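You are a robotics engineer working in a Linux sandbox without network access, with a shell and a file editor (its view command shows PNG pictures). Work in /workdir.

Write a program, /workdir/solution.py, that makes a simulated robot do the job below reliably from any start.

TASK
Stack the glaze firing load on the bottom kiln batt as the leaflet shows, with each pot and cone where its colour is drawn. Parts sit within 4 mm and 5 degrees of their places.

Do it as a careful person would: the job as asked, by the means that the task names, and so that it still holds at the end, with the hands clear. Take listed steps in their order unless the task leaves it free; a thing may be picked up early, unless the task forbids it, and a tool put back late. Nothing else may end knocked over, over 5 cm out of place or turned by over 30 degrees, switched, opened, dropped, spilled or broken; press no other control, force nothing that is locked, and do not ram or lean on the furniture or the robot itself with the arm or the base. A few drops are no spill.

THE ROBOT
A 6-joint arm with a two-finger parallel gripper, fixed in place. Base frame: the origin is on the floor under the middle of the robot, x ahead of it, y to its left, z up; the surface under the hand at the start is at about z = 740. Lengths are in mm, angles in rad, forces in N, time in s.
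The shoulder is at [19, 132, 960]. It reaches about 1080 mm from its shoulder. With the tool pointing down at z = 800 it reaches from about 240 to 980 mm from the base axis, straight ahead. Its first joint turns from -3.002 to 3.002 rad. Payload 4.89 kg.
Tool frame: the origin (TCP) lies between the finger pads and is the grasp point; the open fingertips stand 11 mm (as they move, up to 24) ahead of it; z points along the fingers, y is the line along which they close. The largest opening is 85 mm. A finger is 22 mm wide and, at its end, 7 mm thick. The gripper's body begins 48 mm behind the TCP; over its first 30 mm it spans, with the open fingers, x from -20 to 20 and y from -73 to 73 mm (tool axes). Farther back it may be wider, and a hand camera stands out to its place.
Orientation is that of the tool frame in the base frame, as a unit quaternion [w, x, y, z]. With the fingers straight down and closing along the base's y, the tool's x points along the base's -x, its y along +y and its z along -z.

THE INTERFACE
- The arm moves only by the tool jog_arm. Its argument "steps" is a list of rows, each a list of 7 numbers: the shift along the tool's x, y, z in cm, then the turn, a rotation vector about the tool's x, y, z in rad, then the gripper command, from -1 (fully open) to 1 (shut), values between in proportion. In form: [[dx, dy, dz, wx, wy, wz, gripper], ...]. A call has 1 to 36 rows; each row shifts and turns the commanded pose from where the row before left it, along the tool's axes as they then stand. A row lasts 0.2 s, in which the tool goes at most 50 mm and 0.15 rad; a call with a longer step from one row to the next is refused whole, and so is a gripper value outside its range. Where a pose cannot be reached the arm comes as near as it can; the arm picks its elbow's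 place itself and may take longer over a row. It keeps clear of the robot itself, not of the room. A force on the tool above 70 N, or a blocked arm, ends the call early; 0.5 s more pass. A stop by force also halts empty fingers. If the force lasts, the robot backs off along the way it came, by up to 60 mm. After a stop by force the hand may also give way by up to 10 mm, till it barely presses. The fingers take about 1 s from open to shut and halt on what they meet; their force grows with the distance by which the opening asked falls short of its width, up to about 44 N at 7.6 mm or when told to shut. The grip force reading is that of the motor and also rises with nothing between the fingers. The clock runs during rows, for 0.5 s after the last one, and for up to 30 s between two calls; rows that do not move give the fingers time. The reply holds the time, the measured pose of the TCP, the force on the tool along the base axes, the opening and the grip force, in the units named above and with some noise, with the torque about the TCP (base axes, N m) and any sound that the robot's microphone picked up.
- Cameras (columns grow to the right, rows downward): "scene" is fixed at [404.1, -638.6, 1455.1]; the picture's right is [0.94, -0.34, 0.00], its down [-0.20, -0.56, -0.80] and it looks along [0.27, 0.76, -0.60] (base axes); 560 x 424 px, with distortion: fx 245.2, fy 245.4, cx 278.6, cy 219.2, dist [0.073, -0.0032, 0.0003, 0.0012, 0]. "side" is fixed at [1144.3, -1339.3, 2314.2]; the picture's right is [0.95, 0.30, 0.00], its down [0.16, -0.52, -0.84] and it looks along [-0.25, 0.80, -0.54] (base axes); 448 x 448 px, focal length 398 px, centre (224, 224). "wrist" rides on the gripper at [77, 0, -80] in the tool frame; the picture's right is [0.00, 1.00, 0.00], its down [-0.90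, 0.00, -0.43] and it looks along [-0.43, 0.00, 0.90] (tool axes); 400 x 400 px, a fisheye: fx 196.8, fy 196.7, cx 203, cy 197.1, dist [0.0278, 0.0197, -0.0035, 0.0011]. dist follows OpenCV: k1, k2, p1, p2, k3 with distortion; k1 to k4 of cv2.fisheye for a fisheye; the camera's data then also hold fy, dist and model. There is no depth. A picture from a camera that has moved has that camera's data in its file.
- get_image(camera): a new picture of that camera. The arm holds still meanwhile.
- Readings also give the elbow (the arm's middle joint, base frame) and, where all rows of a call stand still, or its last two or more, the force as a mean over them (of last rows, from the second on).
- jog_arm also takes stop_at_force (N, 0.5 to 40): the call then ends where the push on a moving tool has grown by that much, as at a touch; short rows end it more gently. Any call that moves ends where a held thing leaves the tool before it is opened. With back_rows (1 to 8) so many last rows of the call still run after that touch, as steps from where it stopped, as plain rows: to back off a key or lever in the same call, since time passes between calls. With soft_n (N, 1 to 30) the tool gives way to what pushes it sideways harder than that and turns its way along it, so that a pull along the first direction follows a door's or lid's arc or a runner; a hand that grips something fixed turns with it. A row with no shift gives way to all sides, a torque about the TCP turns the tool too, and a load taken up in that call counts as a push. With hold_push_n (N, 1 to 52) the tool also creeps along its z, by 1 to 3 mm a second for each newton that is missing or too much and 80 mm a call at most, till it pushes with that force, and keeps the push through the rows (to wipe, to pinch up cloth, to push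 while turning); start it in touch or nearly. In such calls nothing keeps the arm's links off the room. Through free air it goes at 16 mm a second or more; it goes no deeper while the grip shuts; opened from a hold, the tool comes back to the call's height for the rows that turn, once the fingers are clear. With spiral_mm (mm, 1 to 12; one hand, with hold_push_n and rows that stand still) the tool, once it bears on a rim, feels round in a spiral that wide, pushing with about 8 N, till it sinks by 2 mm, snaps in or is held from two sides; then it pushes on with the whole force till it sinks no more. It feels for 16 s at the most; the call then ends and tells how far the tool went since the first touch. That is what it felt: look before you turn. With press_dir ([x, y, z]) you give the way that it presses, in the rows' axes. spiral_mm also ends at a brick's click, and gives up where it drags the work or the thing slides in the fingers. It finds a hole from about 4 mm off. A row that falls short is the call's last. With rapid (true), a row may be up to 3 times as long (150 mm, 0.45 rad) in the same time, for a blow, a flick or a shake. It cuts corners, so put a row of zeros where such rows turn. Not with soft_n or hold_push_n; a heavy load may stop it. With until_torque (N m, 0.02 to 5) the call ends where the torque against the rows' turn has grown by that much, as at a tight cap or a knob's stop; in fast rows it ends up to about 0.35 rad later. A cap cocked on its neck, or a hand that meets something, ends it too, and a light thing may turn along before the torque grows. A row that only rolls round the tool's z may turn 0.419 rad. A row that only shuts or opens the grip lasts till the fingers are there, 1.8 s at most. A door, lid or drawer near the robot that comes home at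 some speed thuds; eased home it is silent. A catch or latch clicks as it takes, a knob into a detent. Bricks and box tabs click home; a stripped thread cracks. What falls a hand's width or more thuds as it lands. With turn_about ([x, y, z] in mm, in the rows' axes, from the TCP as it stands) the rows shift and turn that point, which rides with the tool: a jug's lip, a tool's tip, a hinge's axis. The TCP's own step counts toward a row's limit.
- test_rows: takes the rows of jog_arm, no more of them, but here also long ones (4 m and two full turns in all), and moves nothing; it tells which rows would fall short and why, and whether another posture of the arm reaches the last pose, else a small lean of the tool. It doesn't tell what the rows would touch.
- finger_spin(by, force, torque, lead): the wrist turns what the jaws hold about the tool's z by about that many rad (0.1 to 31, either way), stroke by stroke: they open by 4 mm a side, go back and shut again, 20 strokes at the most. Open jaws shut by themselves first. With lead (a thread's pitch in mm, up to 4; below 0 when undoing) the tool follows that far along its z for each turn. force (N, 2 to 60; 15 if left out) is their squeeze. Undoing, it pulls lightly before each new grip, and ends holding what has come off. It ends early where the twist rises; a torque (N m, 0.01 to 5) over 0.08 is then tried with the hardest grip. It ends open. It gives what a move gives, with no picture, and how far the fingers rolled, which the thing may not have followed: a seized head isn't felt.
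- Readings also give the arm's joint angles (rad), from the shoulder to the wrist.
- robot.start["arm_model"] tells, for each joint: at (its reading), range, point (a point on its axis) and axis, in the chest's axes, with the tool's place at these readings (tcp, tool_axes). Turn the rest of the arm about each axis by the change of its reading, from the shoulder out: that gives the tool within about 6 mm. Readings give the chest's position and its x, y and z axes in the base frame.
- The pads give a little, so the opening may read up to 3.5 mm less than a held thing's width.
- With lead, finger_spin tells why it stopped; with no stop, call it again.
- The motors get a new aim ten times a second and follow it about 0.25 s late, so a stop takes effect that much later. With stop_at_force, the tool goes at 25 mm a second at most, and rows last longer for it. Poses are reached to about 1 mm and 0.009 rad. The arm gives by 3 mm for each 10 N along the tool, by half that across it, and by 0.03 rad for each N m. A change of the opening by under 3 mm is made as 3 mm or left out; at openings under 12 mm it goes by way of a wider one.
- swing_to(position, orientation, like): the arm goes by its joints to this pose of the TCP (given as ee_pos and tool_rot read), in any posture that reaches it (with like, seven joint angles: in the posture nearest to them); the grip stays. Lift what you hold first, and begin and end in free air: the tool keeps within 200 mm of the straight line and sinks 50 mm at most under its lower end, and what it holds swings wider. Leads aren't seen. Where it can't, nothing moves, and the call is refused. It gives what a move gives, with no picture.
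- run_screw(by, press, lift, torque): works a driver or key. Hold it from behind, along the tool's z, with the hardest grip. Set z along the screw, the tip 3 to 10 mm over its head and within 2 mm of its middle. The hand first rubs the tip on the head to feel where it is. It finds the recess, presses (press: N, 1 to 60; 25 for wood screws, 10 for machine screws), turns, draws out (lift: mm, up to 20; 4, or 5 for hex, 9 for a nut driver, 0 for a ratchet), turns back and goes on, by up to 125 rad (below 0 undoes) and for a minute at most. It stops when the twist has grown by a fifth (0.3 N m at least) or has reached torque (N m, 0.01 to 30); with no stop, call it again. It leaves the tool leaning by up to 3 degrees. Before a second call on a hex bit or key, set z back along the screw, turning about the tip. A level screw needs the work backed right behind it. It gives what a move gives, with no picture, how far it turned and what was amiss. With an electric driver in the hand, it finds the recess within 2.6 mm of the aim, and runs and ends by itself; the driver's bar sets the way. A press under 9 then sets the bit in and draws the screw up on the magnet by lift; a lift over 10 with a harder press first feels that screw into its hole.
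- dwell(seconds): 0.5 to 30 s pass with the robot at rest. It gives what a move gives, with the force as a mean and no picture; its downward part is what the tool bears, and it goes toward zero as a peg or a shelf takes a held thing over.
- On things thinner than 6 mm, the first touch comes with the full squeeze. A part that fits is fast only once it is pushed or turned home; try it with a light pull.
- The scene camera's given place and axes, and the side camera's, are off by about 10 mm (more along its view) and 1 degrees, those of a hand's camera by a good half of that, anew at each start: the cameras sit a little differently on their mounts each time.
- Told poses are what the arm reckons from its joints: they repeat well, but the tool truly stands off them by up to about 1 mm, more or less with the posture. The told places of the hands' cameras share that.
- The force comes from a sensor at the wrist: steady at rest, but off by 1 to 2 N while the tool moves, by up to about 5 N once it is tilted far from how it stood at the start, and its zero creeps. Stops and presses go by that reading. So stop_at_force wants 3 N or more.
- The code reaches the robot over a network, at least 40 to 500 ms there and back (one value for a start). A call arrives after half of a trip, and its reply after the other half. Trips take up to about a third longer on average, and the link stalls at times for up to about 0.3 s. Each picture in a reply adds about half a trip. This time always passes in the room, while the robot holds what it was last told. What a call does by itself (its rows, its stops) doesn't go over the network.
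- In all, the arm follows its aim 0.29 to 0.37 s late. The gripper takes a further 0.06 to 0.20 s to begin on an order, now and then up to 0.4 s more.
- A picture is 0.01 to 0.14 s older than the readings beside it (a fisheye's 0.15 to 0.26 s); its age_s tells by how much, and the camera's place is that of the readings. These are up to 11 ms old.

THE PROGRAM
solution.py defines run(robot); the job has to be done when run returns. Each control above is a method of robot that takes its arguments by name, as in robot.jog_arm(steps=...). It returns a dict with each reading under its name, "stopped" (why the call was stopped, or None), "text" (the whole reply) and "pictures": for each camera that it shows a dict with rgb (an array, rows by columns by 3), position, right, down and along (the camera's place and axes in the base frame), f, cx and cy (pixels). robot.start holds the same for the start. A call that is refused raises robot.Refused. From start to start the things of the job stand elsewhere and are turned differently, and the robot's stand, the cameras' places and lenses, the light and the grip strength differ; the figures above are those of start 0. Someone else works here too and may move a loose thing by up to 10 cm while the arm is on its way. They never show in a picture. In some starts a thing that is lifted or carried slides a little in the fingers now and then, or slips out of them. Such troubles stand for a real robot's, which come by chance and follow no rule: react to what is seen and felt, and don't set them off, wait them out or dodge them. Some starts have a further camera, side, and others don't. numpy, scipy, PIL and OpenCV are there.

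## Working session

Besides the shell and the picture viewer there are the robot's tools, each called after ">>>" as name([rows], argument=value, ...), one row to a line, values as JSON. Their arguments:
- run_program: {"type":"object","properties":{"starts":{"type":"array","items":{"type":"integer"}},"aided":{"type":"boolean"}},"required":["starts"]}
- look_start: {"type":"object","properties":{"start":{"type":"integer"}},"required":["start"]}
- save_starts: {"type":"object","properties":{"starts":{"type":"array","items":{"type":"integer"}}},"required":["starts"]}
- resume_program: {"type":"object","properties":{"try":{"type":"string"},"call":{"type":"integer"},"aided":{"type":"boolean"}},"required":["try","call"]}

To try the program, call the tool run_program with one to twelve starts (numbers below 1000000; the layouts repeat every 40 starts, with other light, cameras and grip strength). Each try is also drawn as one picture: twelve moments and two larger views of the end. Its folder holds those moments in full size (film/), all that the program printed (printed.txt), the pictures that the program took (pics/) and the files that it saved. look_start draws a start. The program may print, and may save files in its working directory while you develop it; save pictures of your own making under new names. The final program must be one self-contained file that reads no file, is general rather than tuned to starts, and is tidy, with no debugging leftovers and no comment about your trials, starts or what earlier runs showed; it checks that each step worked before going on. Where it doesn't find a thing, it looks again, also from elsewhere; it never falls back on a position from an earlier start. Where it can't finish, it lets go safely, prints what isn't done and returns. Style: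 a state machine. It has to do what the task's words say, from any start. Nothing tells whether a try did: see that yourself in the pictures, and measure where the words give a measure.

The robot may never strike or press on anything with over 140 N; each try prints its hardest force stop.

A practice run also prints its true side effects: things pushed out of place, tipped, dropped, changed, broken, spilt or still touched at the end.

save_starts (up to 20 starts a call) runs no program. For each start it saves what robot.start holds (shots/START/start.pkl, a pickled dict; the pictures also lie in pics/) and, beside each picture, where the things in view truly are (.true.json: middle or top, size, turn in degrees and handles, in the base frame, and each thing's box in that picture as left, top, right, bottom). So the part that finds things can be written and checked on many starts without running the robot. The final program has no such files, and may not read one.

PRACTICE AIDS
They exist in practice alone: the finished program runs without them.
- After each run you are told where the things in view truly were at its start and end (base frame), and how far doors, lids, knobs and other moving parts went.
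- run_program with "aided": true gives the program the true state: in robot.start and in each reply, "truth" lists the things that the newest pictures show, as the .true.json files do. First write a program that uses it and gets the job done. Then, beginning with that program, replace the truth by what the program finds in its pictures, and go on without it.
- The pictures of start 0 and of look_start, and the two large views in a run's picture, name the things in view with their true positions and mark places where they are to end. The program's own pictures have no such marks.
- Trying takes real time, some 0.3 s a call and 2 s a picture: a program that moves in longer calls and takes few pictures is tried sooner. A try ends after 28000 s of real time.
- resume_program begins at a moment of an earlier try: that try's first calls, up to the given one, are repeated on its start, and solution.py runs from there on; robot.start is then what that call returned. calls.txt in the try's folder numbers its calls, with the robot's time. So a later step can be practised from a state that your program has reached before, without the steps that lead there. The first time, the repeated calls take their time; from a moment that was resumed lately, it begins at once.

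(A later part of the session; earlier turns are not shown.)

```bash
cd /workdir; ls; ls src runs; wc -l src/*; cat build.py; cat src/a_geo.py src/b_shape.py src/c_parts.py
```

```text
ba0.py
base.py
build.py
cal0.npy
cam.py
collect_run.py
collect_tail.py
colours.pkl
colours2.pkl
dev.py
dev_tail.py
ed.py
lay.py
leaf0.pkl
mkset.py
pics
rp.py
runs
shots
snaps.py
solution.py
src
start0
stats.py
t.py
t_feas.py
t_search.py
v
runs:
002_start1
004_start0
005_start0
006_start44
006_start45
006_start53
006_start58
007_start0
007_start112
007_start82
007_start84
007_start85
007_start89
007_start95
007_start98
008_start0
009_start0
009_start1
009_start2
009_start3
009_start5
009_start6

src:
a_geo.py
b_shape.py
c_parts.py
d_view.py
f_fit.py
g_search.py
h_plan.py
i_arm.py
j_bench.py
k_job.py
  146 src/a_geo.py
  121 src/b_shape.py
   71 src/c_parts.py
  168 src/d_view.py
  126 src/f_fit.py
  288 src/g_search.py
  259 src/h_plan.py
   72 src/i_arm.py
  190 src/j_bench.py
  454 src/k_job.py
 1895 total
import glob,sys,re
dev = len(sys.argv)<2 or sys.argv[1]!='final'
out=[]
for f in sorted(glob.glob('/workdir/src/[a-z]_*.py')):
    lines=[l for l in open(f).read().split('\n') if not re.match(r'from [a-z]_\w+ import \*',l) and (dev or not l.endswith('#dev'))]
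    out.append('\n'.join(lines).strip('\n'))
s='\n\n\n'.join(out)+'\n'
if dev: s+=open('/workdir/dev_tail.py').read()
open('/workdir/solution.py','w').write(s); compile(s,'solution.py','exec'); print(len(s.split('\n')),'lines')
import copy
from enum import Enum
from functools import lru_cache

import cv2
import numpy as np
from scipy import ndimage
from scipy.spatial import ConvexHull, cKDTree
from scipy.spatial.transform import Rotation

# ---------------------------------------------------------------- geometry

UP = np.array([0.0, 0.0, 1.0])
TABLE_Z = 740.0


def unit(v):
    v = np.asarray(v, float)
    return v / (np.linalg.norm(v, axis=-1, keepdims=True) + 1e-12)


def rot(vector):
    return Rotation.from_rotvec(np.asarray(vector, float)).as_matrix()


def rotvec(R):
    return Rotation.from_matrix(R).as_rotvec()


def rot_z(angle):
    c, s = np.cos(angle), np.sin(angle)
    return np.array([[c, -s, 0.0], [s, c, 0.0], [0.0, 0.0, 1.0]])


def heading(angle):
    return np.array([np.cos(angle), np.sin(angle), 0.0])


def angle_between(a, b):
    return float(np.arccos(np.clip(unit(a) @ unit(b), -1, 1)))


def wrap(angle, period=2 * np.pi):
    return (angle + period / 2) % period - period / 2


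class Pose:
    """A rigid frame: rotation R and origin p."""

    def __init__(self, R=None, p=(0, 0, 0)):
        self.R = np.eye(3) if R is None else np.asarray(R, float)
        self.p = np.asarray(p, float)

    def __matmul__(self, other):
        return Pose(self.R @ other.R, self.R @ other.p + self.p)

    def inv(self):
        return Pose(self.R.T, -self.R.T @ self.p)

    def to_world(self, points):
        return np.asarray(points, float) @ self.R.T + self.p

    def to_local(self, points):
        return (np.asarray(points, float) - self.p) @ self.R

    def shifted(self, shift):
        return Pose(self.R, self.p + shift)

    def nudged(self, twist):
        """Shifted by twist[:3] and turned by twist[3:], both in its own axes."""
        return Pose(self.R @ rot(twist[3:]), self.p + self.R @ twist[:3])

    @property
    def yaw(self):
        return float(np.arctan2(self.R[1, 0], self.R[0, 0]))

    @property
    def tilt(self):
        return angle_between(self.R[:, 2], UP)


def between(a, b, share):
    return Pose(a.R @ rot(share * rotvec(a.R.T @ b.R)), a.p + share * (b.p - a.p))


def apart(a, b):
    """The distance and the angle between two poses."""
    return float(np.linalg.norm(a.p - b.p)), float(np.arccos(np.clip((np.trace(a.R.T @ b.R) - 1) / 2, -1, 1)))


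def flat_pose(x, y, z, yaw=0.0):
    return Pose(rot_z(yaw), (x, y, z))


def tool_rotation(yaw, lean=0.0, lean_yaw=None):
    """Fingers down with the camera looking towards yaw; they lean towards lean_yaw."""
    towards = heading(yaw if lean_yaw is None else lean_yaw)
    return rot(np.cross(towards, UP) * lean) @ rot_z(yaw) @ np.diag([-1.0, 1.0, -1.0])


# ---------------------------------------------------------------- the arm

ARM_FOOT = np.array([60.0, 0.0, 960.0])
UPPER_ARM, FOREARM, WRIST_LINK, WRIST_TO_TCP = 425.0, 392.0, 100.0, 242.1
UPPER_ARM_SIDE, FOREARM_SIDE, WRIST_SIDE = 138.0, 7.0, 134.0
JOINT_LOW = np.array([-2.9, -1.6, 0.22, -1.1, 0.3, -2.98])
JOINT_HIGH = np.array([2.9, 1.9, 2.7, 4.7, 2.84, 2.98])


def joints_for(tool, leeway=0.0):
    """The six joint angles for a tool pose (elbow up), or None if out of reach."""
    z = tool.R[:, 2]
    wrist = tool.p - WRIST_TO_TCP * z - ARM_FOOT
    span = np.hypot(wrist[0], wrist[1])
    if span < WRIST_SIDE + 60:
        return None
    base = np.arctan2(wrist[1], wrist[0]) - np.arcsin(WRIST_SIDE / span)
    out, side = heading(base), heading(base + np.pi / 2)
    link = unit(np.cross(z, side))
    end = wrist - WRIST_LINK * link
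    r, h = end @ out, end[2]
    cos_bend = (r * r + h * h - UPPER_ARM ** 2 - FOREARM ** 2) / (2 * UPPER_ARM * FOREARM)
    if abs(cos_bend) > 1:
        return None
    bend = np.arccos(cos_bend)
    lift = np.arctan2(r, h) - np.arctan2(FOREARM * np.sin(bend), UPPER_ARM + FOREARM * cos_bend)
    pitch = lift + bend + np.arctan2(link[2], link @ out)
    across = np.cross(link, z)
    roll = np.arctan2(np.cross(across, tool.R[:, 1]) @ z, across @ tool.R[:, 1])
    q = np.array([base, lift, bend, wrap(pitch - 1.8) + 1.8, angle_between(side, z), roll])
    return q if np.all(q > JOINT_LOW - leeway) and np.all(q < JOINT_HIGH + leeway) else None


def arm_points(q):
    """Elbow and forearm's end in the arm's plane, its normal, the wrist's centre and the tool."""
    out, side = heading(q[0]), heading(q[0] + np.pi / 2)
    elbow = ARM_FOOT + UPPER_ARM * (np.sin(q[1]) * out + np.cos(q[1]) * UP)
    end = elbow + FOREARM * (np.sin(q[1] + q[2]) * out + np.cos(q[1] + q[2]) * UP)
    rise = q[3] - q[1] - q[2]
    link = np.cos(rise) * out + np.sin(rise) * UP
    wrist = end + WRIST_SIDE * side + WRIST_LINK * link
    z = np.cos(q[4]) * side + np.sin(q[4]) * np.cross(side, link)
    across = np.cross(link, z)
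    y = np.cos(q[5]) * across + np.sin(q[5]) * np.cross(z, across)
    tool = Pose(np.column_stack([np.cross(y, z), y, z]), wrist + WRIST_TO_TCP * z)
    return elbow, end, side, wrist, tool
from a_geo import *
# ---------------------------------------------------------------- shapes

OUTLINE, CREASE, PRINT = 0, 1, 2


def ring(radius, z, centre=(0.0, 0.0), count=36, phase=0.0):
    a = phase + 2 * np.pi * np.arange(count) / count
    return np.column_stack([centre[0] + radius * np.cos(a), centre[1] + radius * np.sin(a), np.full(count, z)])


def rectangle(x0, x1, y0, y1, z):
    return np.array([[x0, y0, z], [x1, y0, z], [x1, y1, z], [x0, y1, z]], float)


def box(x0, x1, y0, y1, z0, z1):
    return np.vstack([rectangle(x0, x1, y0, y1, z0), rectangle(x0, x1, y0, y1, z1)])


def turned(*profile, **options):
    """The corners of a turned body, from its (radius, height) profile."""
    return np.vstack([ring(radius, z, **options) for radius, z in profile])


def along(a, b, spacing):
    count = max(1, int(round(np.linalg.norm(b - a) / spacing)))
    return a + (b - a) * ((np.arange(count) + 0.5) / count)[:, None]


class Shape:
    """A union of convex pieces, with marks: closed flat lines that are printed or cut on it."""

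    def __init__(self, pieces, marks=(), spacing=3.0):
        self.pieces = [np.asarray(piece, float) for piece in pieces]
        self.corners = np.vstack(self.pieces)
        self.middle = (self.corners.min(0) + self.corners.max(0)) / 2
        self.radius = np.linalg.norm(self.corners - self.middle, axis=1).max()
        self.planes, rows, skin = [], [], []
        random = np.random.default_rng(0)

        def add(a, b, normal_a, normal_b, kind):
            rows.extend([*point, *unit(b - a), *normal_a, *normal_b, kind] for point in along(a, b, spacing))

        for piece in self.pieces:
            hull = ConvexHull(piece)
            normals = hull.equations[:, :3]
            self.planes.append(np.unique(hull.equations.round(4), axis=0))
            triangles = piece[hull.simplices]
            areas = np.linalg.norm(np.cross(*np.diff(triangles, axis=1).swapaxes(0, 1)), axis=1)
            chosen = random.choice(len(areas), int(hull.area / (1.5 * spacing) ** 2), p=areas / areas.sum())
            skin.append((random.dirichlet([1, 1, 1], len(chosen))[..., None] * triangles[chosen]).sum(1))
            for i, neighbours in enumerate(hull.neighbors):
                for j in neighbours[neighbours > i]:
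                    fold = angle_between(normals[i], normals[j])
                    if fold > 0.01:
                        a, b = piece[np.intersect1d(hull.simplices[i], hull.simplices[j])]
                        add(a, b, normals[i], normals[j], CREASE if fold > 0.9 else OUTLINE)
        for line, kind, facing in marks:
            for a, b in zip(line, np.roll(line, -1, 0)):
                add(a, b, facing * UP, facing * UP, kind)
        rows = np.array(rows)
        self.points, self.tangents = rows[:, :3], rows[:, 3:6]
        self.normals_a, self.normals_b, self.kinds = rows[:, 6:9], rows[:, 9:12], rows[:, 12].astype(int)
        self.frame = np.vstack([self.corners, self.points[self.kinds == CREASE]])
        self.skin = np.vstack([self.frame, *skin])
        scatter = random.uniform(self.corners.min(0), self.corners.max(0), (600, 3))
        self.inner = scatter[self.gap(scatter) < -1.0][:80]

    def gap(self, points):
        """About how far points lie outside the shape (negative inside)."""
        return np.min([(points @ planes[:, :3].T + planes[:, 3]).max(-1) for planes in self.planes], axis=0)

    def hides(self, points, eye, swell=-0.3):
        """Whether the shape stands between the points and the eye."""
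        hidden = np.zeros(len(points), bool)
        for planes in self.planes:
            start = points @ planes[:, :3].T + planes[:, 3] - swell
            slope = (eye - points) @ planes[:, :3].T + 1e-9
            t = -start / slope
            hidden |= np.where(slope < 0, t, 0).max(1, initial=0) < np.where(slope > 0, t, 1).min(1, initial=1)
        return hidden

    def contour(self, eye):
        """The edge points seen from the eye, their tangents, outward directions and kinds."""
        sight = eye - self.points
        front_a, front_b = (self.normals_a * sight).sum(1) > 0, (self.normals_b * sight).sum(1) > 0
        outline = front_a != front_b
        keep = np.nonzero(outline | (front_a & front_b & (self.kinds != OUTLINE)))[0]
        if len(self.planes) > 1:
            keep = keep[~self.hides(self.points[keep], eye)]
        return (self.points[keep], self.tangents[keep], (self.normals_a + self.normals_b)[keep],
                np.where(outline[keep], OUTLINE, self.kinds[keep]))


class Body:
    """A shape at a pose, with how far a fit may move it and how well the last fit went."""

    sunk = -np.inf

    def __init__(self, shape, pose, give=None, colour=None):
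        self.shape, self.pose, self.give, self.colour = shape, pose, give, colour
        self.support = self.match = 0.0
        self.seen = 0

    @property
    def centre(self):
        return self.pose.to_world(self.shape.middle)

    @property
    def bottom(self):
        return self.pose.p[2] + (self.shape.corners @ self.pose.R[2]).min()

    @property
    def top(self):
        return self.pose.p[2] + (self.shape.corners @ self.pose.R[2]).max()

    def gap(self, points):
        return self.shape.gap(self.pose.to_local(points))

    def hides(self, points, eye, swell=-0.3):
        return self.shape.hides(self.pose.to_local(points), self.pose.to_local(eye), swell)
from b_shape import *
# ---------------------------------------------------------------- the parts
# Each part's frame lies in the middle of its underside; y points to the back of the drawings.

BOARD_Z = TABLE_Z + 9.0
BATT_THICK, SHELF_THICK, HOLDER_THICK = 12.0, 8.0, 16.0
PROP_HEIGHT, SETTER_FLOOR, HOLDER_FLOOR = 65.5, 5.0, 4.0
SETTER_SPOTS = [(-60.0, 32.0), (0.0, -36.0), (60.0, 32.0)]
STUD_SPOTS = [(0.0, 58.0), (-88.0, -58.0), (88.0, -58.0)]
SHELF_POT_SPOTS = [(-66.0, 36.0), (66.0, 36.0)]
FINGER_HOLES = [(-27.0, 0.0), (27.0, 0.0)]
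HOLDER_SPOT = (0.0, -48.0)
CONE_SPOTS = [(-36.0, 0.0), (0.0, 0.0), (36.0, 0.0)]

BATT = Shape([box(-110, 110, -80, 80, 0, BATT_THICK)],
             [(ring(30.75, BATT_THICK, spot, 48), PRINT, 1) for spot in SETTER_SPOTS], 5.0)
SHELF = Shape([box(-105, 105, -75, 75, 0, SHELF_THICK)],
              [(ring(20.75, SHELF_THICK, spot), PRINT, 1) for spot in SHELF_POT_SPOTS]
              + [(rectangle(-55.7, 55.7, -65.7, -30.3, SHELF_THICK), PRINT, 1)]
              + [(ring(15.5, SHELF_THICK, spot), CREASE, 1) for spot in FINGER_HOLES]
              + [(ring(6.5, SHELF_THICK, spot, 20), CREASE, 1) for spot in STUD_SPOTS], 4.0)
SETTER = Shape([turned((25.5, 0), (25.5, 11))], [(ring(21, 10.6), CREASE, 1)])
POT = Shape([turned((15.6, 0), (21.3, 35)), turned((22.8, 33.5), (23, 43.3))], [(ring(19.8, 44), CREASE, 1)])
PROP = Shape([turned((13, 0), (13, PROP_HEIGHT)), turned((5.5, PROP_HEIGHT - 1), (5.4, 70.5), (3.8, 73), count=18)],
             [(ring(7, 0, count=18), CREASE, -1)])
HOLDER = Shape([box(-52, 52, -14, 14, 0, HOLDER_THICK)],
               [(ring(9.7, HOLDER_THICK, spot, 24), CREASE, 1) for spot in CONE_SPOTS])
CONE = Shape([turned((9, 0), (9, 26), (3.8, 60), count=3, phase=-np.pi / 2)], spacing=2.0)

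# The leaflet's frame lies in the middle of its lower edge, with y up the page and z out of it.
LEAFLET_SLOPE = np.radians(60.0)
LEAFLET = Shape([box(-210, 210, 0, 302, -2, 0),
                 [(x, y, z) for x in (-208, 208) for y, z in ((3, -3), (200, -3), (72, -130))],
                 [(x, y, z) for x in (-210, 210) for y, z in ((0, -3), (2, -2), (97, -170), (99, -169))]],
                [(rectangle(x0, x1, y0, y1, 0), PRINT, 1) for x0, x1, y0, y1 in (
                    (-201, 201, 8.3, 270.5), (-201, 201, 95.5, 183.5), (-100.5, 100.5, 95.5, 270.5),
                    (0, 201, 8.3, 270.5))], 8.0)


class Rest:
    """A way for a part to lie.

    The headings differ in bulk and are searched for; the turns, added to them, only show in the edges.
    """

    def __init__(self, shape, turn, headings, turns):
        self.R = rot(turn)
        self.lift = -(shape.corners @ self.R[2]).min()
        self.headings, self.turns = headings, turns


class Kind:
    """A sort of part: its shape, the ways it may lie (the proper one first) and its symmetry about z."""

    def __init__(self, name, shape, period, rests):
        self.name, self.shape, self.period = name, shape, period
        self.rests = [Rest(shape, *rest) for rest in rests]


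ONE_WAY, BOTH_WAYS, HALF_TURN, FULL_TURN = [0.0], [0.0, np.pi], np.arange(12) * np.pi / 12, np.arange(36) * np.pi / 18
UPRIGHT, ON_SIDE, OVERTURNED, ROUND = (0, 0, 0), (np.pi / 2, 0, 0), (np.pi, 0, 0), 0.0
BATTS = Kind("batt", BATT, 2 * np.pi, [(UPRIGHT, FULL_TURN[:18], BOTH_WAYS)])
SHELVES = Kind("shelf", SHELF, 2 * np.pi, [(UPRIGHT, FULL_TURN[:18], BOTH_WAYS)])
SETTERS = Kind("setter", SETTER, ROUND, [(UPRIGHT, ONE_WAY, ONE_WAY), (OVERTURNED, ONE_WAY, ONE_WAY)])
POTS = Kind("pot", POT, ROUND, [(UPRIGHT, ONE_WAY, ONE_WAY), ((1.35, 0, 0), ONE_WAY, FULL_TURN[::6]),
                                (OVERTURNED, ONE_WAY, ONE_WAY)])
PROPS = Kind("prop", PROP, ROUND, [(UPRIGHT, ONE_WAY, ONE_WAY), (ON_SIDE, HALF_TURN, BOTH_WAYS)])
HOLDERS = Kind("holder", HOLDER, np.pi, [(UPRIGHT, HALF_TURN, ONE_WAY), (ON_SIDE, HALF_TURN, BOTH_WAYS),
                                         (OVERTURNED, HALF_TURN, ONE_WAY)])
CONES = Kind("cone", CONE, 2 * np.pi / 3, [(UPRIGHT, ONE_WAY, HALF_TURN[:8:2]),
                                           ((-np.pi / 2, 0, 0), HALF_TURN, BOTH_WAYS)])
```

```bash
cd /workdir; cat src/d_view.py src/f_fit.py
```

```text
from c_parts import *
# ---------------------------------------------------------------- colours
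# log(red / green), log(blue / green), their spread along and across the hue, log brightness, its spread

COLOURS = {
    "white": (0.02, -0.08, 0.060, 0.025, -0.10, 0.25),
    "clay": (0.11, -0.15, 0.045, 0.025, 0.03, 0.16),
    "grey": (0.03, -0.05, 0.070, 0.035, -1.00, 0.25),
    "terracotta": (0.45, -0.26, 0.080, 0.050, -0.32, 0.28),
    "red": (0.65, -0.16, 0.090, 0.055, -0.50, 0.28),
    "blue": (-0.26, 0.39, 0.090, 0.035, -0.75, 0.30),
    "yellow": (0.18, -0.88, 0.200, 0.070, -0.38, 0.30),
    "teal": (-0.65, -0.05, 0.170, 0.070, -0.80, 0.35),
    "pink": (0.45, 0.10, 0.100, 0.060, -0.43, 0.33),
    "green": (-0.32, -0.58, 0.130, 0.080, -0.85, 0.40),
    "board": (0.13, -0.28, 0.040, 0.028, -0.05, 0.16),
    "dark wood": (0.24, -0.28, 0.100, 0.035, -0.80, 0.35),
    "table": (-0.16, 0.15, 0.060, 0.030, -0.15, 0.25),
}
NEUTRAL = np.array([-0.03, 0.0])


def tints(rgb):
    logs = np.log(rgb + 6.0)
    return logs[..., 0] - logs[..., 1], logs[..., 2] - logs[..., 1]


def classify(rgb, exposure, cast):
    """For each colour, how likely it is that each pixel shows it."""
    red, blue = tints(rgb)
    brightness = np.log((rgb.max(-1) + 1) / exposure)
    clipped = (rgb[..., 0] > 250) & (rgb[..., 1] < 250)
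    odds = {}
    for name, (mean_red, mean_blue, lengthwise, crosswise, level, spread) in COLOURS.items():
        cos, sin = unit(np.array([mean_red, mean_blue]) - NEUTRAL).tolist()
        a, b = red - float(mean_red + cast[0]), blue - float(mean_blue + cast[1])
        a = np.where(clipped & (a < 0), 0.3 * a, a)
        miss = (((a * cos + b * sin) / lengthwise) ** 2 + ((b * cos - a * sin) / crosswise) ** 2
                + ((brightness - level) / spread) ** 2)
        odds[name] = (1 + miss / 6) ** -4.5 / (lengthwise * crosswise * spread)
    total = sum(odds.values()) + 1.0
    odds["white"] += odds.pop("clay")
    return {name: value / total for name, value in odds.items()}


# ---------------------------------------------------------------- the hand and its camera


def fingertip(opening):
    """How far the fingertips stand ahead of the TCP."""
    return -33.0 + np.sqrt(57.5 ** 2 - (opening / 2 - 5.7) ** 2)


def hand_pieces(opening):
    """The gripper as convex pieces in the tool frame."""
    tip, face = fingertip(opening), opening / 2
    right = [box(-11, 11, face, face + 8, tip - 38, tip),
             np.vstack([box(-11, 11, face + 2, face + 8, tip - 57, tip - 16),
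                        box(-14, 14, face + 8, face + 31, tip - 57, tip - 44)]),
             np.vstack([box(-20, 20, face + 1, face + 14, tip - 51, tip - 38), box(-20, 20, 6, 20, -84, -70)]),
             np.vstack([box(-14, 14, face + 18, face + 31, tip - 57, tip - 45),
                        box(-14, 14, 30, 50 + 0.22 * opening, -95, -66)])]
    palm = np.vstack([box(-20, 20, -22, 22, -52, -50), turned((40, -68), (42, -95), count=12)])
    return right + [piece * [1, -1, 1] for piece in right] + [palm]


def rotation_of(quaternion):
    w, x, y, z = quaternion
    return Rotation.from_quat([x, y, z, w]).as_matrix()


def told_place(picture):
    axes = np.column_stack([picture["right"], picture["down"], picture["along"]])
    u, _, vt = np.linalg.svd(axes)
    return Pose(u @ vt, picture["position"])


class Camera:
    """The wrist camera: its fisheye lens, its told mount and how far that is off."""

    def __init__(self, picture, tool):
        self.focal = np.array([picture["f"], picture["fy"]], float)
        self.centre = np.array([picture["cx"], picture["cy"]], float)
        self.lens = np.array([*picture["dist"][::-1], 1.0])
        self.told_mount, self.readings = tool.inv() @ told_place(picture), 0
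        self.calibrated, self.cast = False, np.zeros(2)
        self.correct(np.zeros(6))

    def correct(self, error):
        self.error, self.correction = error, Pose().nudged(error)
        self.mount = self.told_mount @ self.correction

    def note(self, picture, tool):
        """Average the told mount over the pictures, against the noise of the readings."""
        self.readings += 1
        self.told_mount = between(self.told_mount, tool.inv() @ told_place(picture), 1 / self.readings)
        self.correct(self.error)

    def project(self, points):
        r = np.hypot(points[..., 0], points[..., 1]) + 1e-9
        theta = np.minimum(np.arctan2(r, points[..., 2]), 1.6)
        return points[..., :2] * (theta * np.polyval(self.lens, theta * theta) / r)[..., None] * self.focal + self.centre


def sample(image, pixels, method=cv2.INTER_LINEAR):
    """The image's values at pixel positions given as a 2-D array of (column, row)."""
    return cv2.remap(image, pixels.astype(np.float32), None, method, borderMode=cv2.BORDER_CONSTANT)


class View:
    """One wrist picture, with the place it was taken from."""

    def __init__(self, picture, camera, opening):
        self.camera, self.opening = camera, opening
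        self.told = told_place(picture)
        self.rgb = np.asarray(picture["rgb"], np.float32)
        self.smooth = cv2.GaussianBlur(self.rgb, (0, 0), 0.6)
        self.forget()

    def forget(self):
        """Drop what was worked out under an earlier calibration."""
        self.maps = {}

    @property
    def place(self):
        return self.told @ self.camera.correction

    @property
    def tool(self):
        return self.told @ self.camera.told_mount.inv()

    def pixels(self, points):
        return self.camera.project(self.place.to_local(points))

    @property
    def clear(self):
        """1 where the picture shows the room, 0 on the hand and outside the lens's circle."""
        if "clear" not in self.maps:
            blind = np.zeros(self.rgb.shape[:2], np.uint8)
            for piece in hand_pieces(self.opening):
                outline = self.camera.project(self.camera.mount.to_local(piece))
                cv2.fillConvexPoly(blind, cv2.convexHull(outline.round().astype(np.int32)), 1)
            margin = 5 if self.camera.calibrated else 25
            blind = cv2.dilate(blind, np.ones((margin, margin), np.uint8))
            rows, columns = np.indices(blind.shape)
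            radius = np.hypot(columns - self.camera.centre[0], rows - self.camera.centre[1])
            blind[(radius > 0.5 * blind.shape[0]) & (self.smooth.max(2) < 12)] = 1
            blind[[0, -1], :] = blind[:, [0, -1]] = 1
            self.maps["clear"] = 1 - cv2.dilate(blind, np.ones((3, 3), np.uint8)).astype(np.float32)
        return self.maps["clear"]

    def shows(self, pixels):
        return sample(self.clear, np.atleast_2d(pixels)[None])[0] > 0.99

    def likeness(self, colour):
        """For each pixel, from 0 to 1, how much it looks like the colour."""
        if "colours" not in self.maps:
            exposure = float(np.percentile(self.smooth.max(2)[self.clear > 0], 80))
            self.maps["colours"] = classify(self.smooth, max(exposure, 120.0), self.camera.cast)
        return self.maps["colours"][colour]

    def covered(self, bodies, margin=5):
        """1 on and near the bodies' images."""
        mask = np.zeros(self.rgb.shape[:2], np.uint8)
        for body in bodies:
            outline = self.pixels(body.pose.to_world(np.vstack([body.shape.corners, body.shape.points])))
            cv2.fillConvexPoly(mask, cv2.convexHull(outline.round().astype(np.int32)), 1)
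        return cv2.dilate(mask, np.ones((margin, margin), np.uint8))
from d_view import *
# ---------------------------------------------------------------- fitting shapes to pictures

FREE = np.array([30, 30, 30, 0.5, 0.5, 0.5])
LEVEL = np.array([30, 30, 0.02, 1e-4, 1e-4, 0.5])
MOUNT_GIVE = np.array([8, 8, 8, 0.02, 0.02, 0.02])
STEP = 0.5


def visible_contour(body, view, others=()):
    """The body's edge points in a view: local points, pixels, outward normals and kinds."""
    eye = view.place.p
    points, tangents, outward, kinds = body.shape.contour(body.pose.to_local(eye))
    if not len(points):
        return points, np.zeros((0, 2)), np.zeros((0, 2)), kinds
    world = body.pose.to_world(np.stack([points, points + 0.1 * tangents, points + 0.1 * outward]))
    pixels, ahead, outside = view.pixels(world)
    normals = unit(ahead - pixels)[:, ::-1] * [1, -1]
    normals *= np.where(((outside - pixels) * normals).sum(1) < 0, -1, 1)[:, None]
    end_on = np.abs((unit(eye - world[0]) * (tangents @ body.pose.R.T)).sum(1)) > 0.97
    keep = view.shows(pixels) & ~end_on & (points[:, 2] > body.sunk)
    for other in others:
        if keep.any():
            keep[keep] = ~other.hides(world[0][keep], eye)
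    return points[keep], pixels[keep], normals[keep], kinds[keep]


def in_the_way(others, body, eye):
    """Those of the other bodies that might hide some of this one."""
    line = np.linspace(body.centre, eye, 16)
    return [other for other in others if other is not body and other.gap(line).min() < body.shape.radius + 10
            and other.top > body.bottom + 1]


def search_lines(pixels, normals, reach):
    offsets = np.arange(-reach, reach + STEP / 2, STEP)
    return offsets, pixels[:, None] + offsets[:, None] * normals[:, None]


def strongest(response, offsets, reach):
    """For each line of responses, the offset and height of its best peak; near peaks are preferred."""
    left, here, right = response[:, :-2], response[:, 1:-1], response[:, 2:]
    offsets = offsets[1:-1]
    peaks = here * ((here >= left) & (here > right)) * np.exp(-(offsets / reach) ** 2) * (np.abs(offsets) <= reach)
    rows, best = np.arange(len(here)), peaks.argmax(1)
    a, b, c = left[rows, best], here[rows, best], right[rows, best]
    shift = np.clip(0.5 * (a - c) / np.minimum(a - 2 * b + c, -1e-6), -1, 1)
    return offsets[best] + STEP * shift, np.where(peaks[rows, best] > 0, b, 0)


def edge_offsets(view, pixels, normals, kinds, reach):
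    """How far along its normal each edge truly lies, and how clear it is (0 to 1)."""
    offsets, lines = search_lines(pixels, normals, reach + 2.0)
    colours = sample(view.smooth, lines, cv2.INTER_CUBIC)
    grey = colours.mean(2)
    step = np.linalg.norm(colours[:, 5:-1] - colours[:, 1:-5], axis=2)
    valley = np.maximum(np.minimum(grey[:, 6:], grey[:, :-6]) - grey[:, 3:-3], 0)
    valley = np.where(valley > 0, (grey[:, 6:] + grey[:, :-6]) / 2 - grey[:, 3:-3], 0)
    response = np.where((kinds == PRINT)[:, None], 5 * valley, step) * sample(view.clear, lines)[:, 3:-3]
    found, height = strongest(response, offsets[3:-3], reach)
    return found, height ** 2 / (height ** 2 + 22.0 ** 2)


def region_offsets(view, colour, pixels, normals, reach):
    """The same for the border of a patch of the given colour."""
    offsets, lines = search_lines(pixels, normals, reach + 3.5)
    total = np.cumsum(sample(view.likeness(colour), lines), axis=1)
    response = (2 * total[:, 6:-6] - total[:, :-12] - total[:, 12:]) / 6
    response *= sample(view.clear, lines)[:, 12:]
    found, height = strongest(np.maximum(response, 0), offsets[6:-6] + STEP / 2, reach)
    return found, np.clip(1.5 * height, 0, 1) ** 2


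def fit(bodies, views, reaches=(3, 2, 1.5, 1.5), by_colour=False, others=(), camera=None, axes=np.eye(3)):
    """Move the bodies (and the camera's mount, if given) till their edges meet those in the views.

    Each body's give says how far it may shift along and turn about the axes.
    """
    starts = [(body.centre, body.pose.R) for body in bodies]
    blockers = [[in_the_way([*bodies, *others], body, view.place.p) for view in views] for body in bodies]
    size = 6 * len(bodies) + 6
    for reach in reaches:
        blocks = []
        for index, body in enumerate(bodies):
            for view, hiding in zip(views, blockers[index]):
                points, pixels, normals, kinds = visible_contour(body, view, hiding)
                if by_colour:
                    points, pixels, normals = (a[kinds == OUTLINE] for a in (points, pixels, normals))
                if len(points) < 5:
                    continue
                if by_colour:
                    found, clarity = region_offsets(view, body.colour, pixels, normals, reach)
                else:
                    found, clarity = edge_offsets(view, pixels, normals, kinds, reach)
                place, world = view.place, body.pose.to_world(points)
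                seen = place.to_local(world)
                moved = view.camera.project(seen + 0.01 * np.eye(3)[:, None])
                slope = ((moved - pixels) * normals).sum(2).T / 0.01
                own = slope @ place.R.T @ axes
                jacobian = np.zeros((len(points), size))
                jacobian[:, 6 * index:6 * index + 6] = np.hstack([own, np.cross((world - body.centre) @ axes, own)])
                jacobian[:, -6:] = -np.hstack([slope, np.cross(seen, slope)])
                blocks.append((jacobian, found, clarity, np.full(len(points), index)))
        if not blocks:
            for body in bodies:
                body.support, body.seen = 0.0, 0
            return
        jacobian, found, clarity, owner = (np.concatenate(column) for column in zip(*blocks))
        give = np.concatenate([body.give for body in bodies] + [MOUNT_GIVE if camera else np.full(6, 1e-7)])
        drift = [np.concatenate([(body.centre - centre) @ axes, rotvec(body.pose.R @ R.T) @ axes])
                 for body, (centre, R) in zip(bodies, starts)]
        drift = np.concatenate(drift + [camera.error if camera else np.zeros(6)])
        scaled, change = jacobian * give, np.zeros(size)
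        for width in (reach, reach / 2, reach / 4, reach / 4):
            weight = clarity / (1 + ((found - scaled @ change) / width) ** 2) / (0.3 + reach / 4) ** 2
            change = np.linalg.solve((scaled.T * weight) @ scaled + np.eye(size),
                                     (scaled.T * weight) @ found - drift / give)
        agree = clarity * np.exp(-((found - scaled @ change) / 0.8) ** 2)
        change *= give
        for index, body in enumerate(bodies):
            pivot = Pose(axes, body.centre)
            body.pose = pivot.nudged(change[6 * index:6 * index + 6]) @ pivot.inv() @ body.pose
            body.seen = int((owner == index).sum())
            body.support = float(agree[owner == index].sum() / max(body.seen, 1))
        if camera:
            camera.correct(camera.error + change[-6:])
```

```bash
cd /workdir; cat src/g_search.py
```

```text
from f_fit import *
# ---------------------------------------------------------------- searching for parts

LOOSE = np.array([15, 15, 5, 0.15, 0.15, 0.4])
PLATE = np.array([30, 30, 2, 1e-4, 1e-4, 0.5])
SHELF_REST_Z = BOARD_Z + 20.0
FOUND = 0.24


class Part(Body):
    """A body of a known kind and colour."""

    def __init__(self, kind, colour, pose, give=LOOSE):
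        super().__init__(kind.shape, pose, give, colour)
        self.kind, self.held, self.views = kind, False, []

    @property
    def sunk(self):
        """A standing cone's foot is out of sight in its hole."""
        return 12.0 if self.kind is CONES and self.pose.tilt < 0.5 and not self.held else -np.inf

    @property
    def score(self):
        return self.support * self.match

    @property
    def rank(self):
        """The score, with a lead for parts that stand as they should."""
        return self.score * (1.0 if self.pose.tilt < 0.7 else 0.7)

    def copy(self, pose=None, give=None):
        twin = copy.copy(self)
        twin.pose, twin.give = pose or self.pose, self.give if give is None else give
        return twin


def unhidden(view, colour, known):
    """1 where the picture can tell about this colour: not on the hand, the leaflet or things of that colour."""
    screens = [body for body in known if body.colour == colour or body.shape is LEAFLET]
    key = tuple(body.pose for body in screens)
    if view.maps.get("screens") != key:
        view.maps["screens"], view.maps["unhidden"] = key, view.clear * (1 - view.covered(screens))
    return view.maps["unhidden"]


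class Volume:
    """A grid of points over a level frame, which tells where all views agree on a colour."""

    def __init__(self, views, frame, size, step, heights):
        self.views, self.frame, self.step, self.heights = views, frame, step, np.asarray(heights, float)
        self.xs, self.ys = (np.arange(-half, half + 1, step) for half in np.array(size) / 2)
        z, y, x = np.meshgrid(self.heights - frame.p[2], self.ys, self.xs, indexing="ij")
        points = frame.to_world(np.stack([x, y, z], -1).reshape(-1, len(self.xs), 3))
        self.pixels = [view.pixels(points).astype(np.float32) for view in views]
        self.weights = [(400 / np.linalg.norm(points - view.place.p, axis=2)).astype(np.float32) ** 2 for view in views]

    def agreement(self, colour, known=()):
        votes, voters = 0.0, 0.25
        for view, pixels, weight in zip(self.views, self.pixels, self.weights):
            usable = unhidden(view, colour, known)
            votes = votes + weight * sample(view.likeness(colour) * usable, pixels)
            voters = voters + weight * sample(usable, pixels)
        return (votes / voters).reshape(len(self.heights), len(self.ys), len(self.xs))

    def lookup(self, agreement, points):
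        """The agreement at points of the room."""
        x, y, _ = np.moveaxis(self.frame.to_local(points), -1, 0)
        level = np.interp(points[..., 2], self.heights, np.arange(len(self.heights)))
        return ndimage.map_coordinates(agreement, [level, (y - self.ys[0]) / self.step, (x - self.xs[0]) / self.step],
                                       order=1)

    def response(self, agreement, shape, pose):
        """For each place, how much better the colour is agreed on inside the shape than around it."""
        half = int(shape.radius / self.step) + 3
        x, y = np.meshgrid(*[self.step * np.arange(-half, half + 1)] * 2)
        heights = pose.to_world(shape.corners)[:, 2]
        inside = around = count = 0.0
        for level, z in zip(agreement, self.heights):
            if heights.min() < z < heights.max():
                gap = shape.gap(pose.to_local(np.dstack([x, y, np.full(x.shape, z)])))
                core = (gap < 0).astype(np.float32)
                rim = cv2.dilate(core, np.ones((7, 7))) - cv2.dilate(core, np.ones((3, 3)))
                if core.any():
                    kernel = core - rim * core.sum() / rim.sum()
                    inside, count = inside + cv2.filter2D(level, -1, kernel, borderType=cv2.BORDER_CONSTANT), count + core.sum()
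        return inside / count if count else np.zeros_like(agreement[0])

    def guesses(self, kind, colour, known, floors, count):
        """Likely poses for parts of a kind, as (strength, pose), the likeliest first."""
        agreement, found = self.agreement(colour, known), []
        for rest in kind.rests:
            poses = []
            for floor in floors:
                for yaw in rest.headings:
                    R = rot_z(yaw) @ rest.R
                    poses.append(Pose(R, [*(-R @ kind.shape.middle)[:2], floor + rest.lift]))
            responses = np.array([self.response(agreement, kind.shape, pose) for pose in poses])
            best = responses.max(0)
            for _ in range(count):
                row, column = np.unravel_index(best.argmax(), best.shape)
                if best[row, column] < 0.15:
                    break
                spot = self.frame @ flat_pose(self.xs[column], self.ys[row], -self.frame.p[2])
                pose = poses[responses[:, row, column].argmax()]
                found.append((float(best[row, column]), [spot @ flat_pose(0, 0, 0, turn) @ pose for turn in rest.turns]))
                cv2.circle(best, (int(column), int(row)), int(max(22.0, 0.6 * kind.shape.radius) / self.step), 0, -1)
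        return sorted(found, key=lambda guess: -guess[0])


def nearest_views(views, point, count, known=()):
    """The views that show the point from closest by."""
    screens = [body for body in known if body.shape is LEAFLET]
    showing = [view for view in views if view.shows(view.pixels(point))[0]
               and not any(screen.hides(point[None], view.place.p)[0] for screen in screens)]
    return sorted(showing, key=lambda view: np.linalg.norm(view.place.p - point))[:count]


def colour_inside(body, views, others=()):
    """How much the visible points of a body look like its colour."""
    points, inside = body.pose.to_world(body.shape.inner[body.shape.inner[:, 2] > body.sunk]), []
    for view in views:
        pixels = view.pixels(points)
        keep = view.shows(pixels)
        for other in in_the_way(others, body, view.place.p):
            keep &= ~other.hides(points, view.place.p)
        inside.extend(sample(view.likeness(body.colour), pixels[None])[0][keep])
    return inside


def colour_match(body, views, others=()):
    """How much of the body has its colour, less how much of its surroundings has."""
    inside, outside = colour_inside(body, views, others), []
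    for view in views:
        _, pixels, normals, kinds = visible_contour(body, view, in_the_way(others, body, view.place.p))
        around = (pixels + 3.5 * normals)[None, kinds == OUTLINE]
        if around.size:
            usable = sample(unhidden(view, body.colour, others), around) > 0.99
            outside.extend(sample(view.likeness(body.colour), around)[usable])
    return float(np.mean(inside) - sum(outside) / (len(outside) + 20)) if len(inside) > 10 else 0.0


def refine(part, views, others=(), rough_give=LEVEL, rough=(7, 5, 3), axes=np.eye(3)):
    """A copy of the part, fitted first by its colour and then by its edges, and rated."""
    fitted = part.copy(give=rough_give)
    fit([fitted], views, rough, by_colour=True, others=others, axes=axes)
    fitted.give = part.give
    fit([fitted], views, (3.5, 2.5, 1.5, 1.5), others=others, axes=axes)
    fitted.match = colour_match(fitted, views, others)
    return fitted


def polish(part, views, others=()):
    """The best of several fits that begin near the part's pose."""
    tries = [refine(part, views, others), refine(part, views, others, LOOSE)]
    for lean in 0.25 * np.array([(1, 0, 0), (-1, 0, 0), (0, 1, 0), (0, -1, 0)]):
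        pivot = Pose(p=tries[0].centre)
        leaning = part.copy(Pose(rot(lean), pivot.p) @ pivot.inv() @ tries[0].pose)
        tries.append(refine(leaning, views, others, rough=()))
    return max(tries, key=lambda one: one.score)


def overlap(a, b):
    """Whether two bodies claim much of the same space."""
    return np.linalg.norm(a.centre - b.centre) < a.shape.radius + b.shape.radius and max(
        (a.gap(b.pose.to_world(b.shape.inner)) < 0).mean(), (b.gap(a.pose.to_world(a.shape.inner)) < 0).mean()) > 0.15


def search(volume, kind, colour, known, floors, count):
    """Up to count parts of a kind and colour in a volume, the surest first."""
    guesses, candidates, found = volume.guesses(kind, colour, known, floors, count + 2), [], []
    for strength, poses in guesses:
        if strength > 0.4 * guesses[0][0]:
            parts = [Part(kind, colour, pose) for pose in poses]
            views = nearest_views(volume.views, parts[0].centre, 5, known)
            best = max((refine(part, views, known) for part in parts), key=lambda one: one.score)
            if best.score > 0.2 and not any(overlap(best, other) and best.rank < 0.5 * other.rank for other in candidates):
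                best = max(best, polish(best, views, known), key=lambda one: one.score)
            best.views = views
            candidates.append(best)
    for part in sorted(candidates, key=lambda one: -one.rank):
        if part.score > FOUND and not any(overlap(part, other) for other in [*known, *found]):
            found.append(part)
    return found[:count]


def find_plates(views, camera):
    """The batt and the shelf, or None. They also calibrate the camera."""
    volume = Volume(views, flat_pose(500, 100, 0), (1200, 2000), 8, [TABLE_Z + 6, SHELF_REST_Z + 4])
    pairs = [(strength + other_strength, batt[0], shelf[0])
             for strength, batt in volume.guesses(BATTS, "white", [], [TABLE_Z], 3)
             for other_strength, shelf in volume.guesses(SHELVES, "white", [], [SHELF_REST_Z], 3)
             if np.linalg.norm(batt[0].p - shelf[0].p) > 140]
    for _, batt, shelf in sorted(pairs, key=lambda pair: -pair[0]):
        plates = [Part(BATTS, "white", batt, LEVEL), Part(SHELVES, "white", shelf, PLATE)]
        fit(plates, views, (10, 8, 6), by_colour=True, camera=camera)
        fit(plates, views, (5, 4, 3, 2), camera=camera)
        plates = [better_way_round(plate, views) for plate in plates]
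        fit(plates, views, (2, 1.5, 1.5), camera=camera)
        if min(plate.support for plate in plates) > 0.42:
            return plates
        camera.correct(np.zeros(6))
    return None


def better_way_round(plate, views, others=()):
    both = [plate.copy(plate.pose @ flat_pose(0, 0, 0, turn)) for turn in BOTH_WAYS]
    for one in both:
        fit([one], views, (2, 1.5), others=others)
    return max(both, key=lambda one: one.support)


def find_leaflet(views, plates):
    """The leaflet that faces the batt, or None."""
    batt = plates[0].pose
    volume = Volume(views, flat_pose(*batt.p[:2], 0), (1400, 1400), 10, np.arange(745, 1040, 20))
    agreement = volume.agreement("white", plates)
    across, up = np.linspace(-195, 195, 5), np.linspace(15, 290, 5)
    page = [(x, y, 0) for x in across for y in up]
    beside = ([(x, y, 0) for x in (-226, 226) for y in up] + [(x, 320, 0) for x in across]
              + [(x, -8, 14) for x in np.repeat(across, 2)])
    weights = np.repeat([1 / len(page), -1 / len(beside)], [len(page), len(beside)])
    slope = Pose(rot((LEAFLET_SLOPE, 0, 0)), (0, 0, TABLE_Z + 3.5))
    offsets = np.array([(x, y, 0) for x in range(-360, 361, 15) for y in range(75, 480, 15)], float)
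    guesses = []
    for yaw in np.radians(np.arange(0, 360, 5)):
        facing = flat_pose(*batt.p[:2], 0, yaw)
        scores = volume.lookup(agreement, facing.to_world(offsets[:, None] + slope.to_world(page + beside))) @ weights
        guesses.append((scores.max(), facing @ slope.shifted(offsets[scores.argmax()])))
    leaflets = [Body(LEAFLET, pose, LEVEL, "white") for _, pose in sorted(guesses, key=lambda guess: -guess[0])[:3]]
    for leaflet in leaflets:
        fit([leaflet], views, (14, 10, 7, 5, 3), by_colour=True)
        fit([leaflet], views, (4, 3, 2, 1.5))
    best = max(leaflets, key=lambda leaflet: leaflet.support)
    return best if best.support > 0.25 else None


def find_boards(views, frame, size, known):
    """The wooden boards that the parts are laid out on."""
    volume = Volume(views, frame, size, 4, [BOARD_Z])
    wood = (volume.agreement("board", known)[0] > 0.5).astype(np.uint8)
    wood = cv2.morphologyEx(cv2.morphologyEx(wood, cv2.MORPH_OPEN, np.ones((3, 3))), cv2.MORPH_CLOSE, np.ones((5, 5)))
    boards = []
    for outline in cv2.findContours(wood, cv2.RETR_EXTERNAL, cv2.CHAIN_APPROX_NONE)[0]:
        if cv2.contourArea(outline) * volume.step ** 2 > 10000:
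            (column, row), (length, width), angle = cv2.minAreaRect(outline)
            x, y = (np.array([length, width]) + 1) * volume.step / 2
            middle = flat_pose(volume.xs[0] + column * volume.step, volume.ys[0] + row * volume.step, 0, np.radians(angle))
            boards.append(Body(Shape([box(-x, x, -y, y, TABLE_Z, BOARD_Z)], spacing=15.0), frame @ middle))
    return boards


# ---------------------------------------------------------------- reading the leaflet

POT_COLOURS = ["blue", "yellow", "teal", "pink", "green"]

# Where the page shows the pots on the setters (step 3), and the pots and cones of the finished load.
DRAWN_LOWER_POTS = [(34.5, 238.5), (47.2, 223.0), (73.0, 233.0)]
DRAWN_UPPER_POTS = [(-120.5, 78.5), (-75.5, 70.5)]
DRAWN_CONES = [(-117.5, 61.0), (-104.8, 59.5), (-93.1, 58.5)]


def drawn_colours(view, leaflet, spots, half_width):
    """The colour that a view shows at each spot of the page."""
    patch = np.array([(x, y, 0) for x in np.linspace(-half_width, half_width, 5) for y in np.linspace(-3, 3, 7)])
    pixels = view.pixels(leaflet.pose.to_world(np.array([(*spot, 0) for spot in spots])[:, None] + patch))
    if sample(view.clear, pixels).min() < 0.99:
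        return None
    return np.median(sample(view.rgb, pixels), axis=1)


def name_pots(colours, cast):
    """The names of the five pots' colours, or None if they aren't plain."""
    drawn = np.column_stack(tints(colours)) - cast - NEUTRAL
    known = np.array([COLOURS[name][:2] for name in POT_COLOURS]) - NEUTRAL
    agreement = unit(drawn) @ unit(known).T
    best = agreement.argmax(1)
    plain = len(set(best)) == 5 and agreement.max(1).min() > 0.8 and np.linalg.norm(drawn, axis=1).min() > 0.12
    return [POT_COLOURS[index] for index in best] if plain else None


def name_cones(colours):
    """The names of the three cones' colours, or None if they aren't plain."""
    redness, brightness = tints(colours)[0], colours.mean(1)
    *others, red = np.argsort(redness)
    grey, white = sorted(others, key=lambda index: brightness[index])
    if redness[red] - redness[others].max() < 0.15 or brightness[white] < 1.25 * brightness[grey]:
        return None
    return [{red: "red", white: "white", grey: "grey"}[index] for index in range(3)]
```

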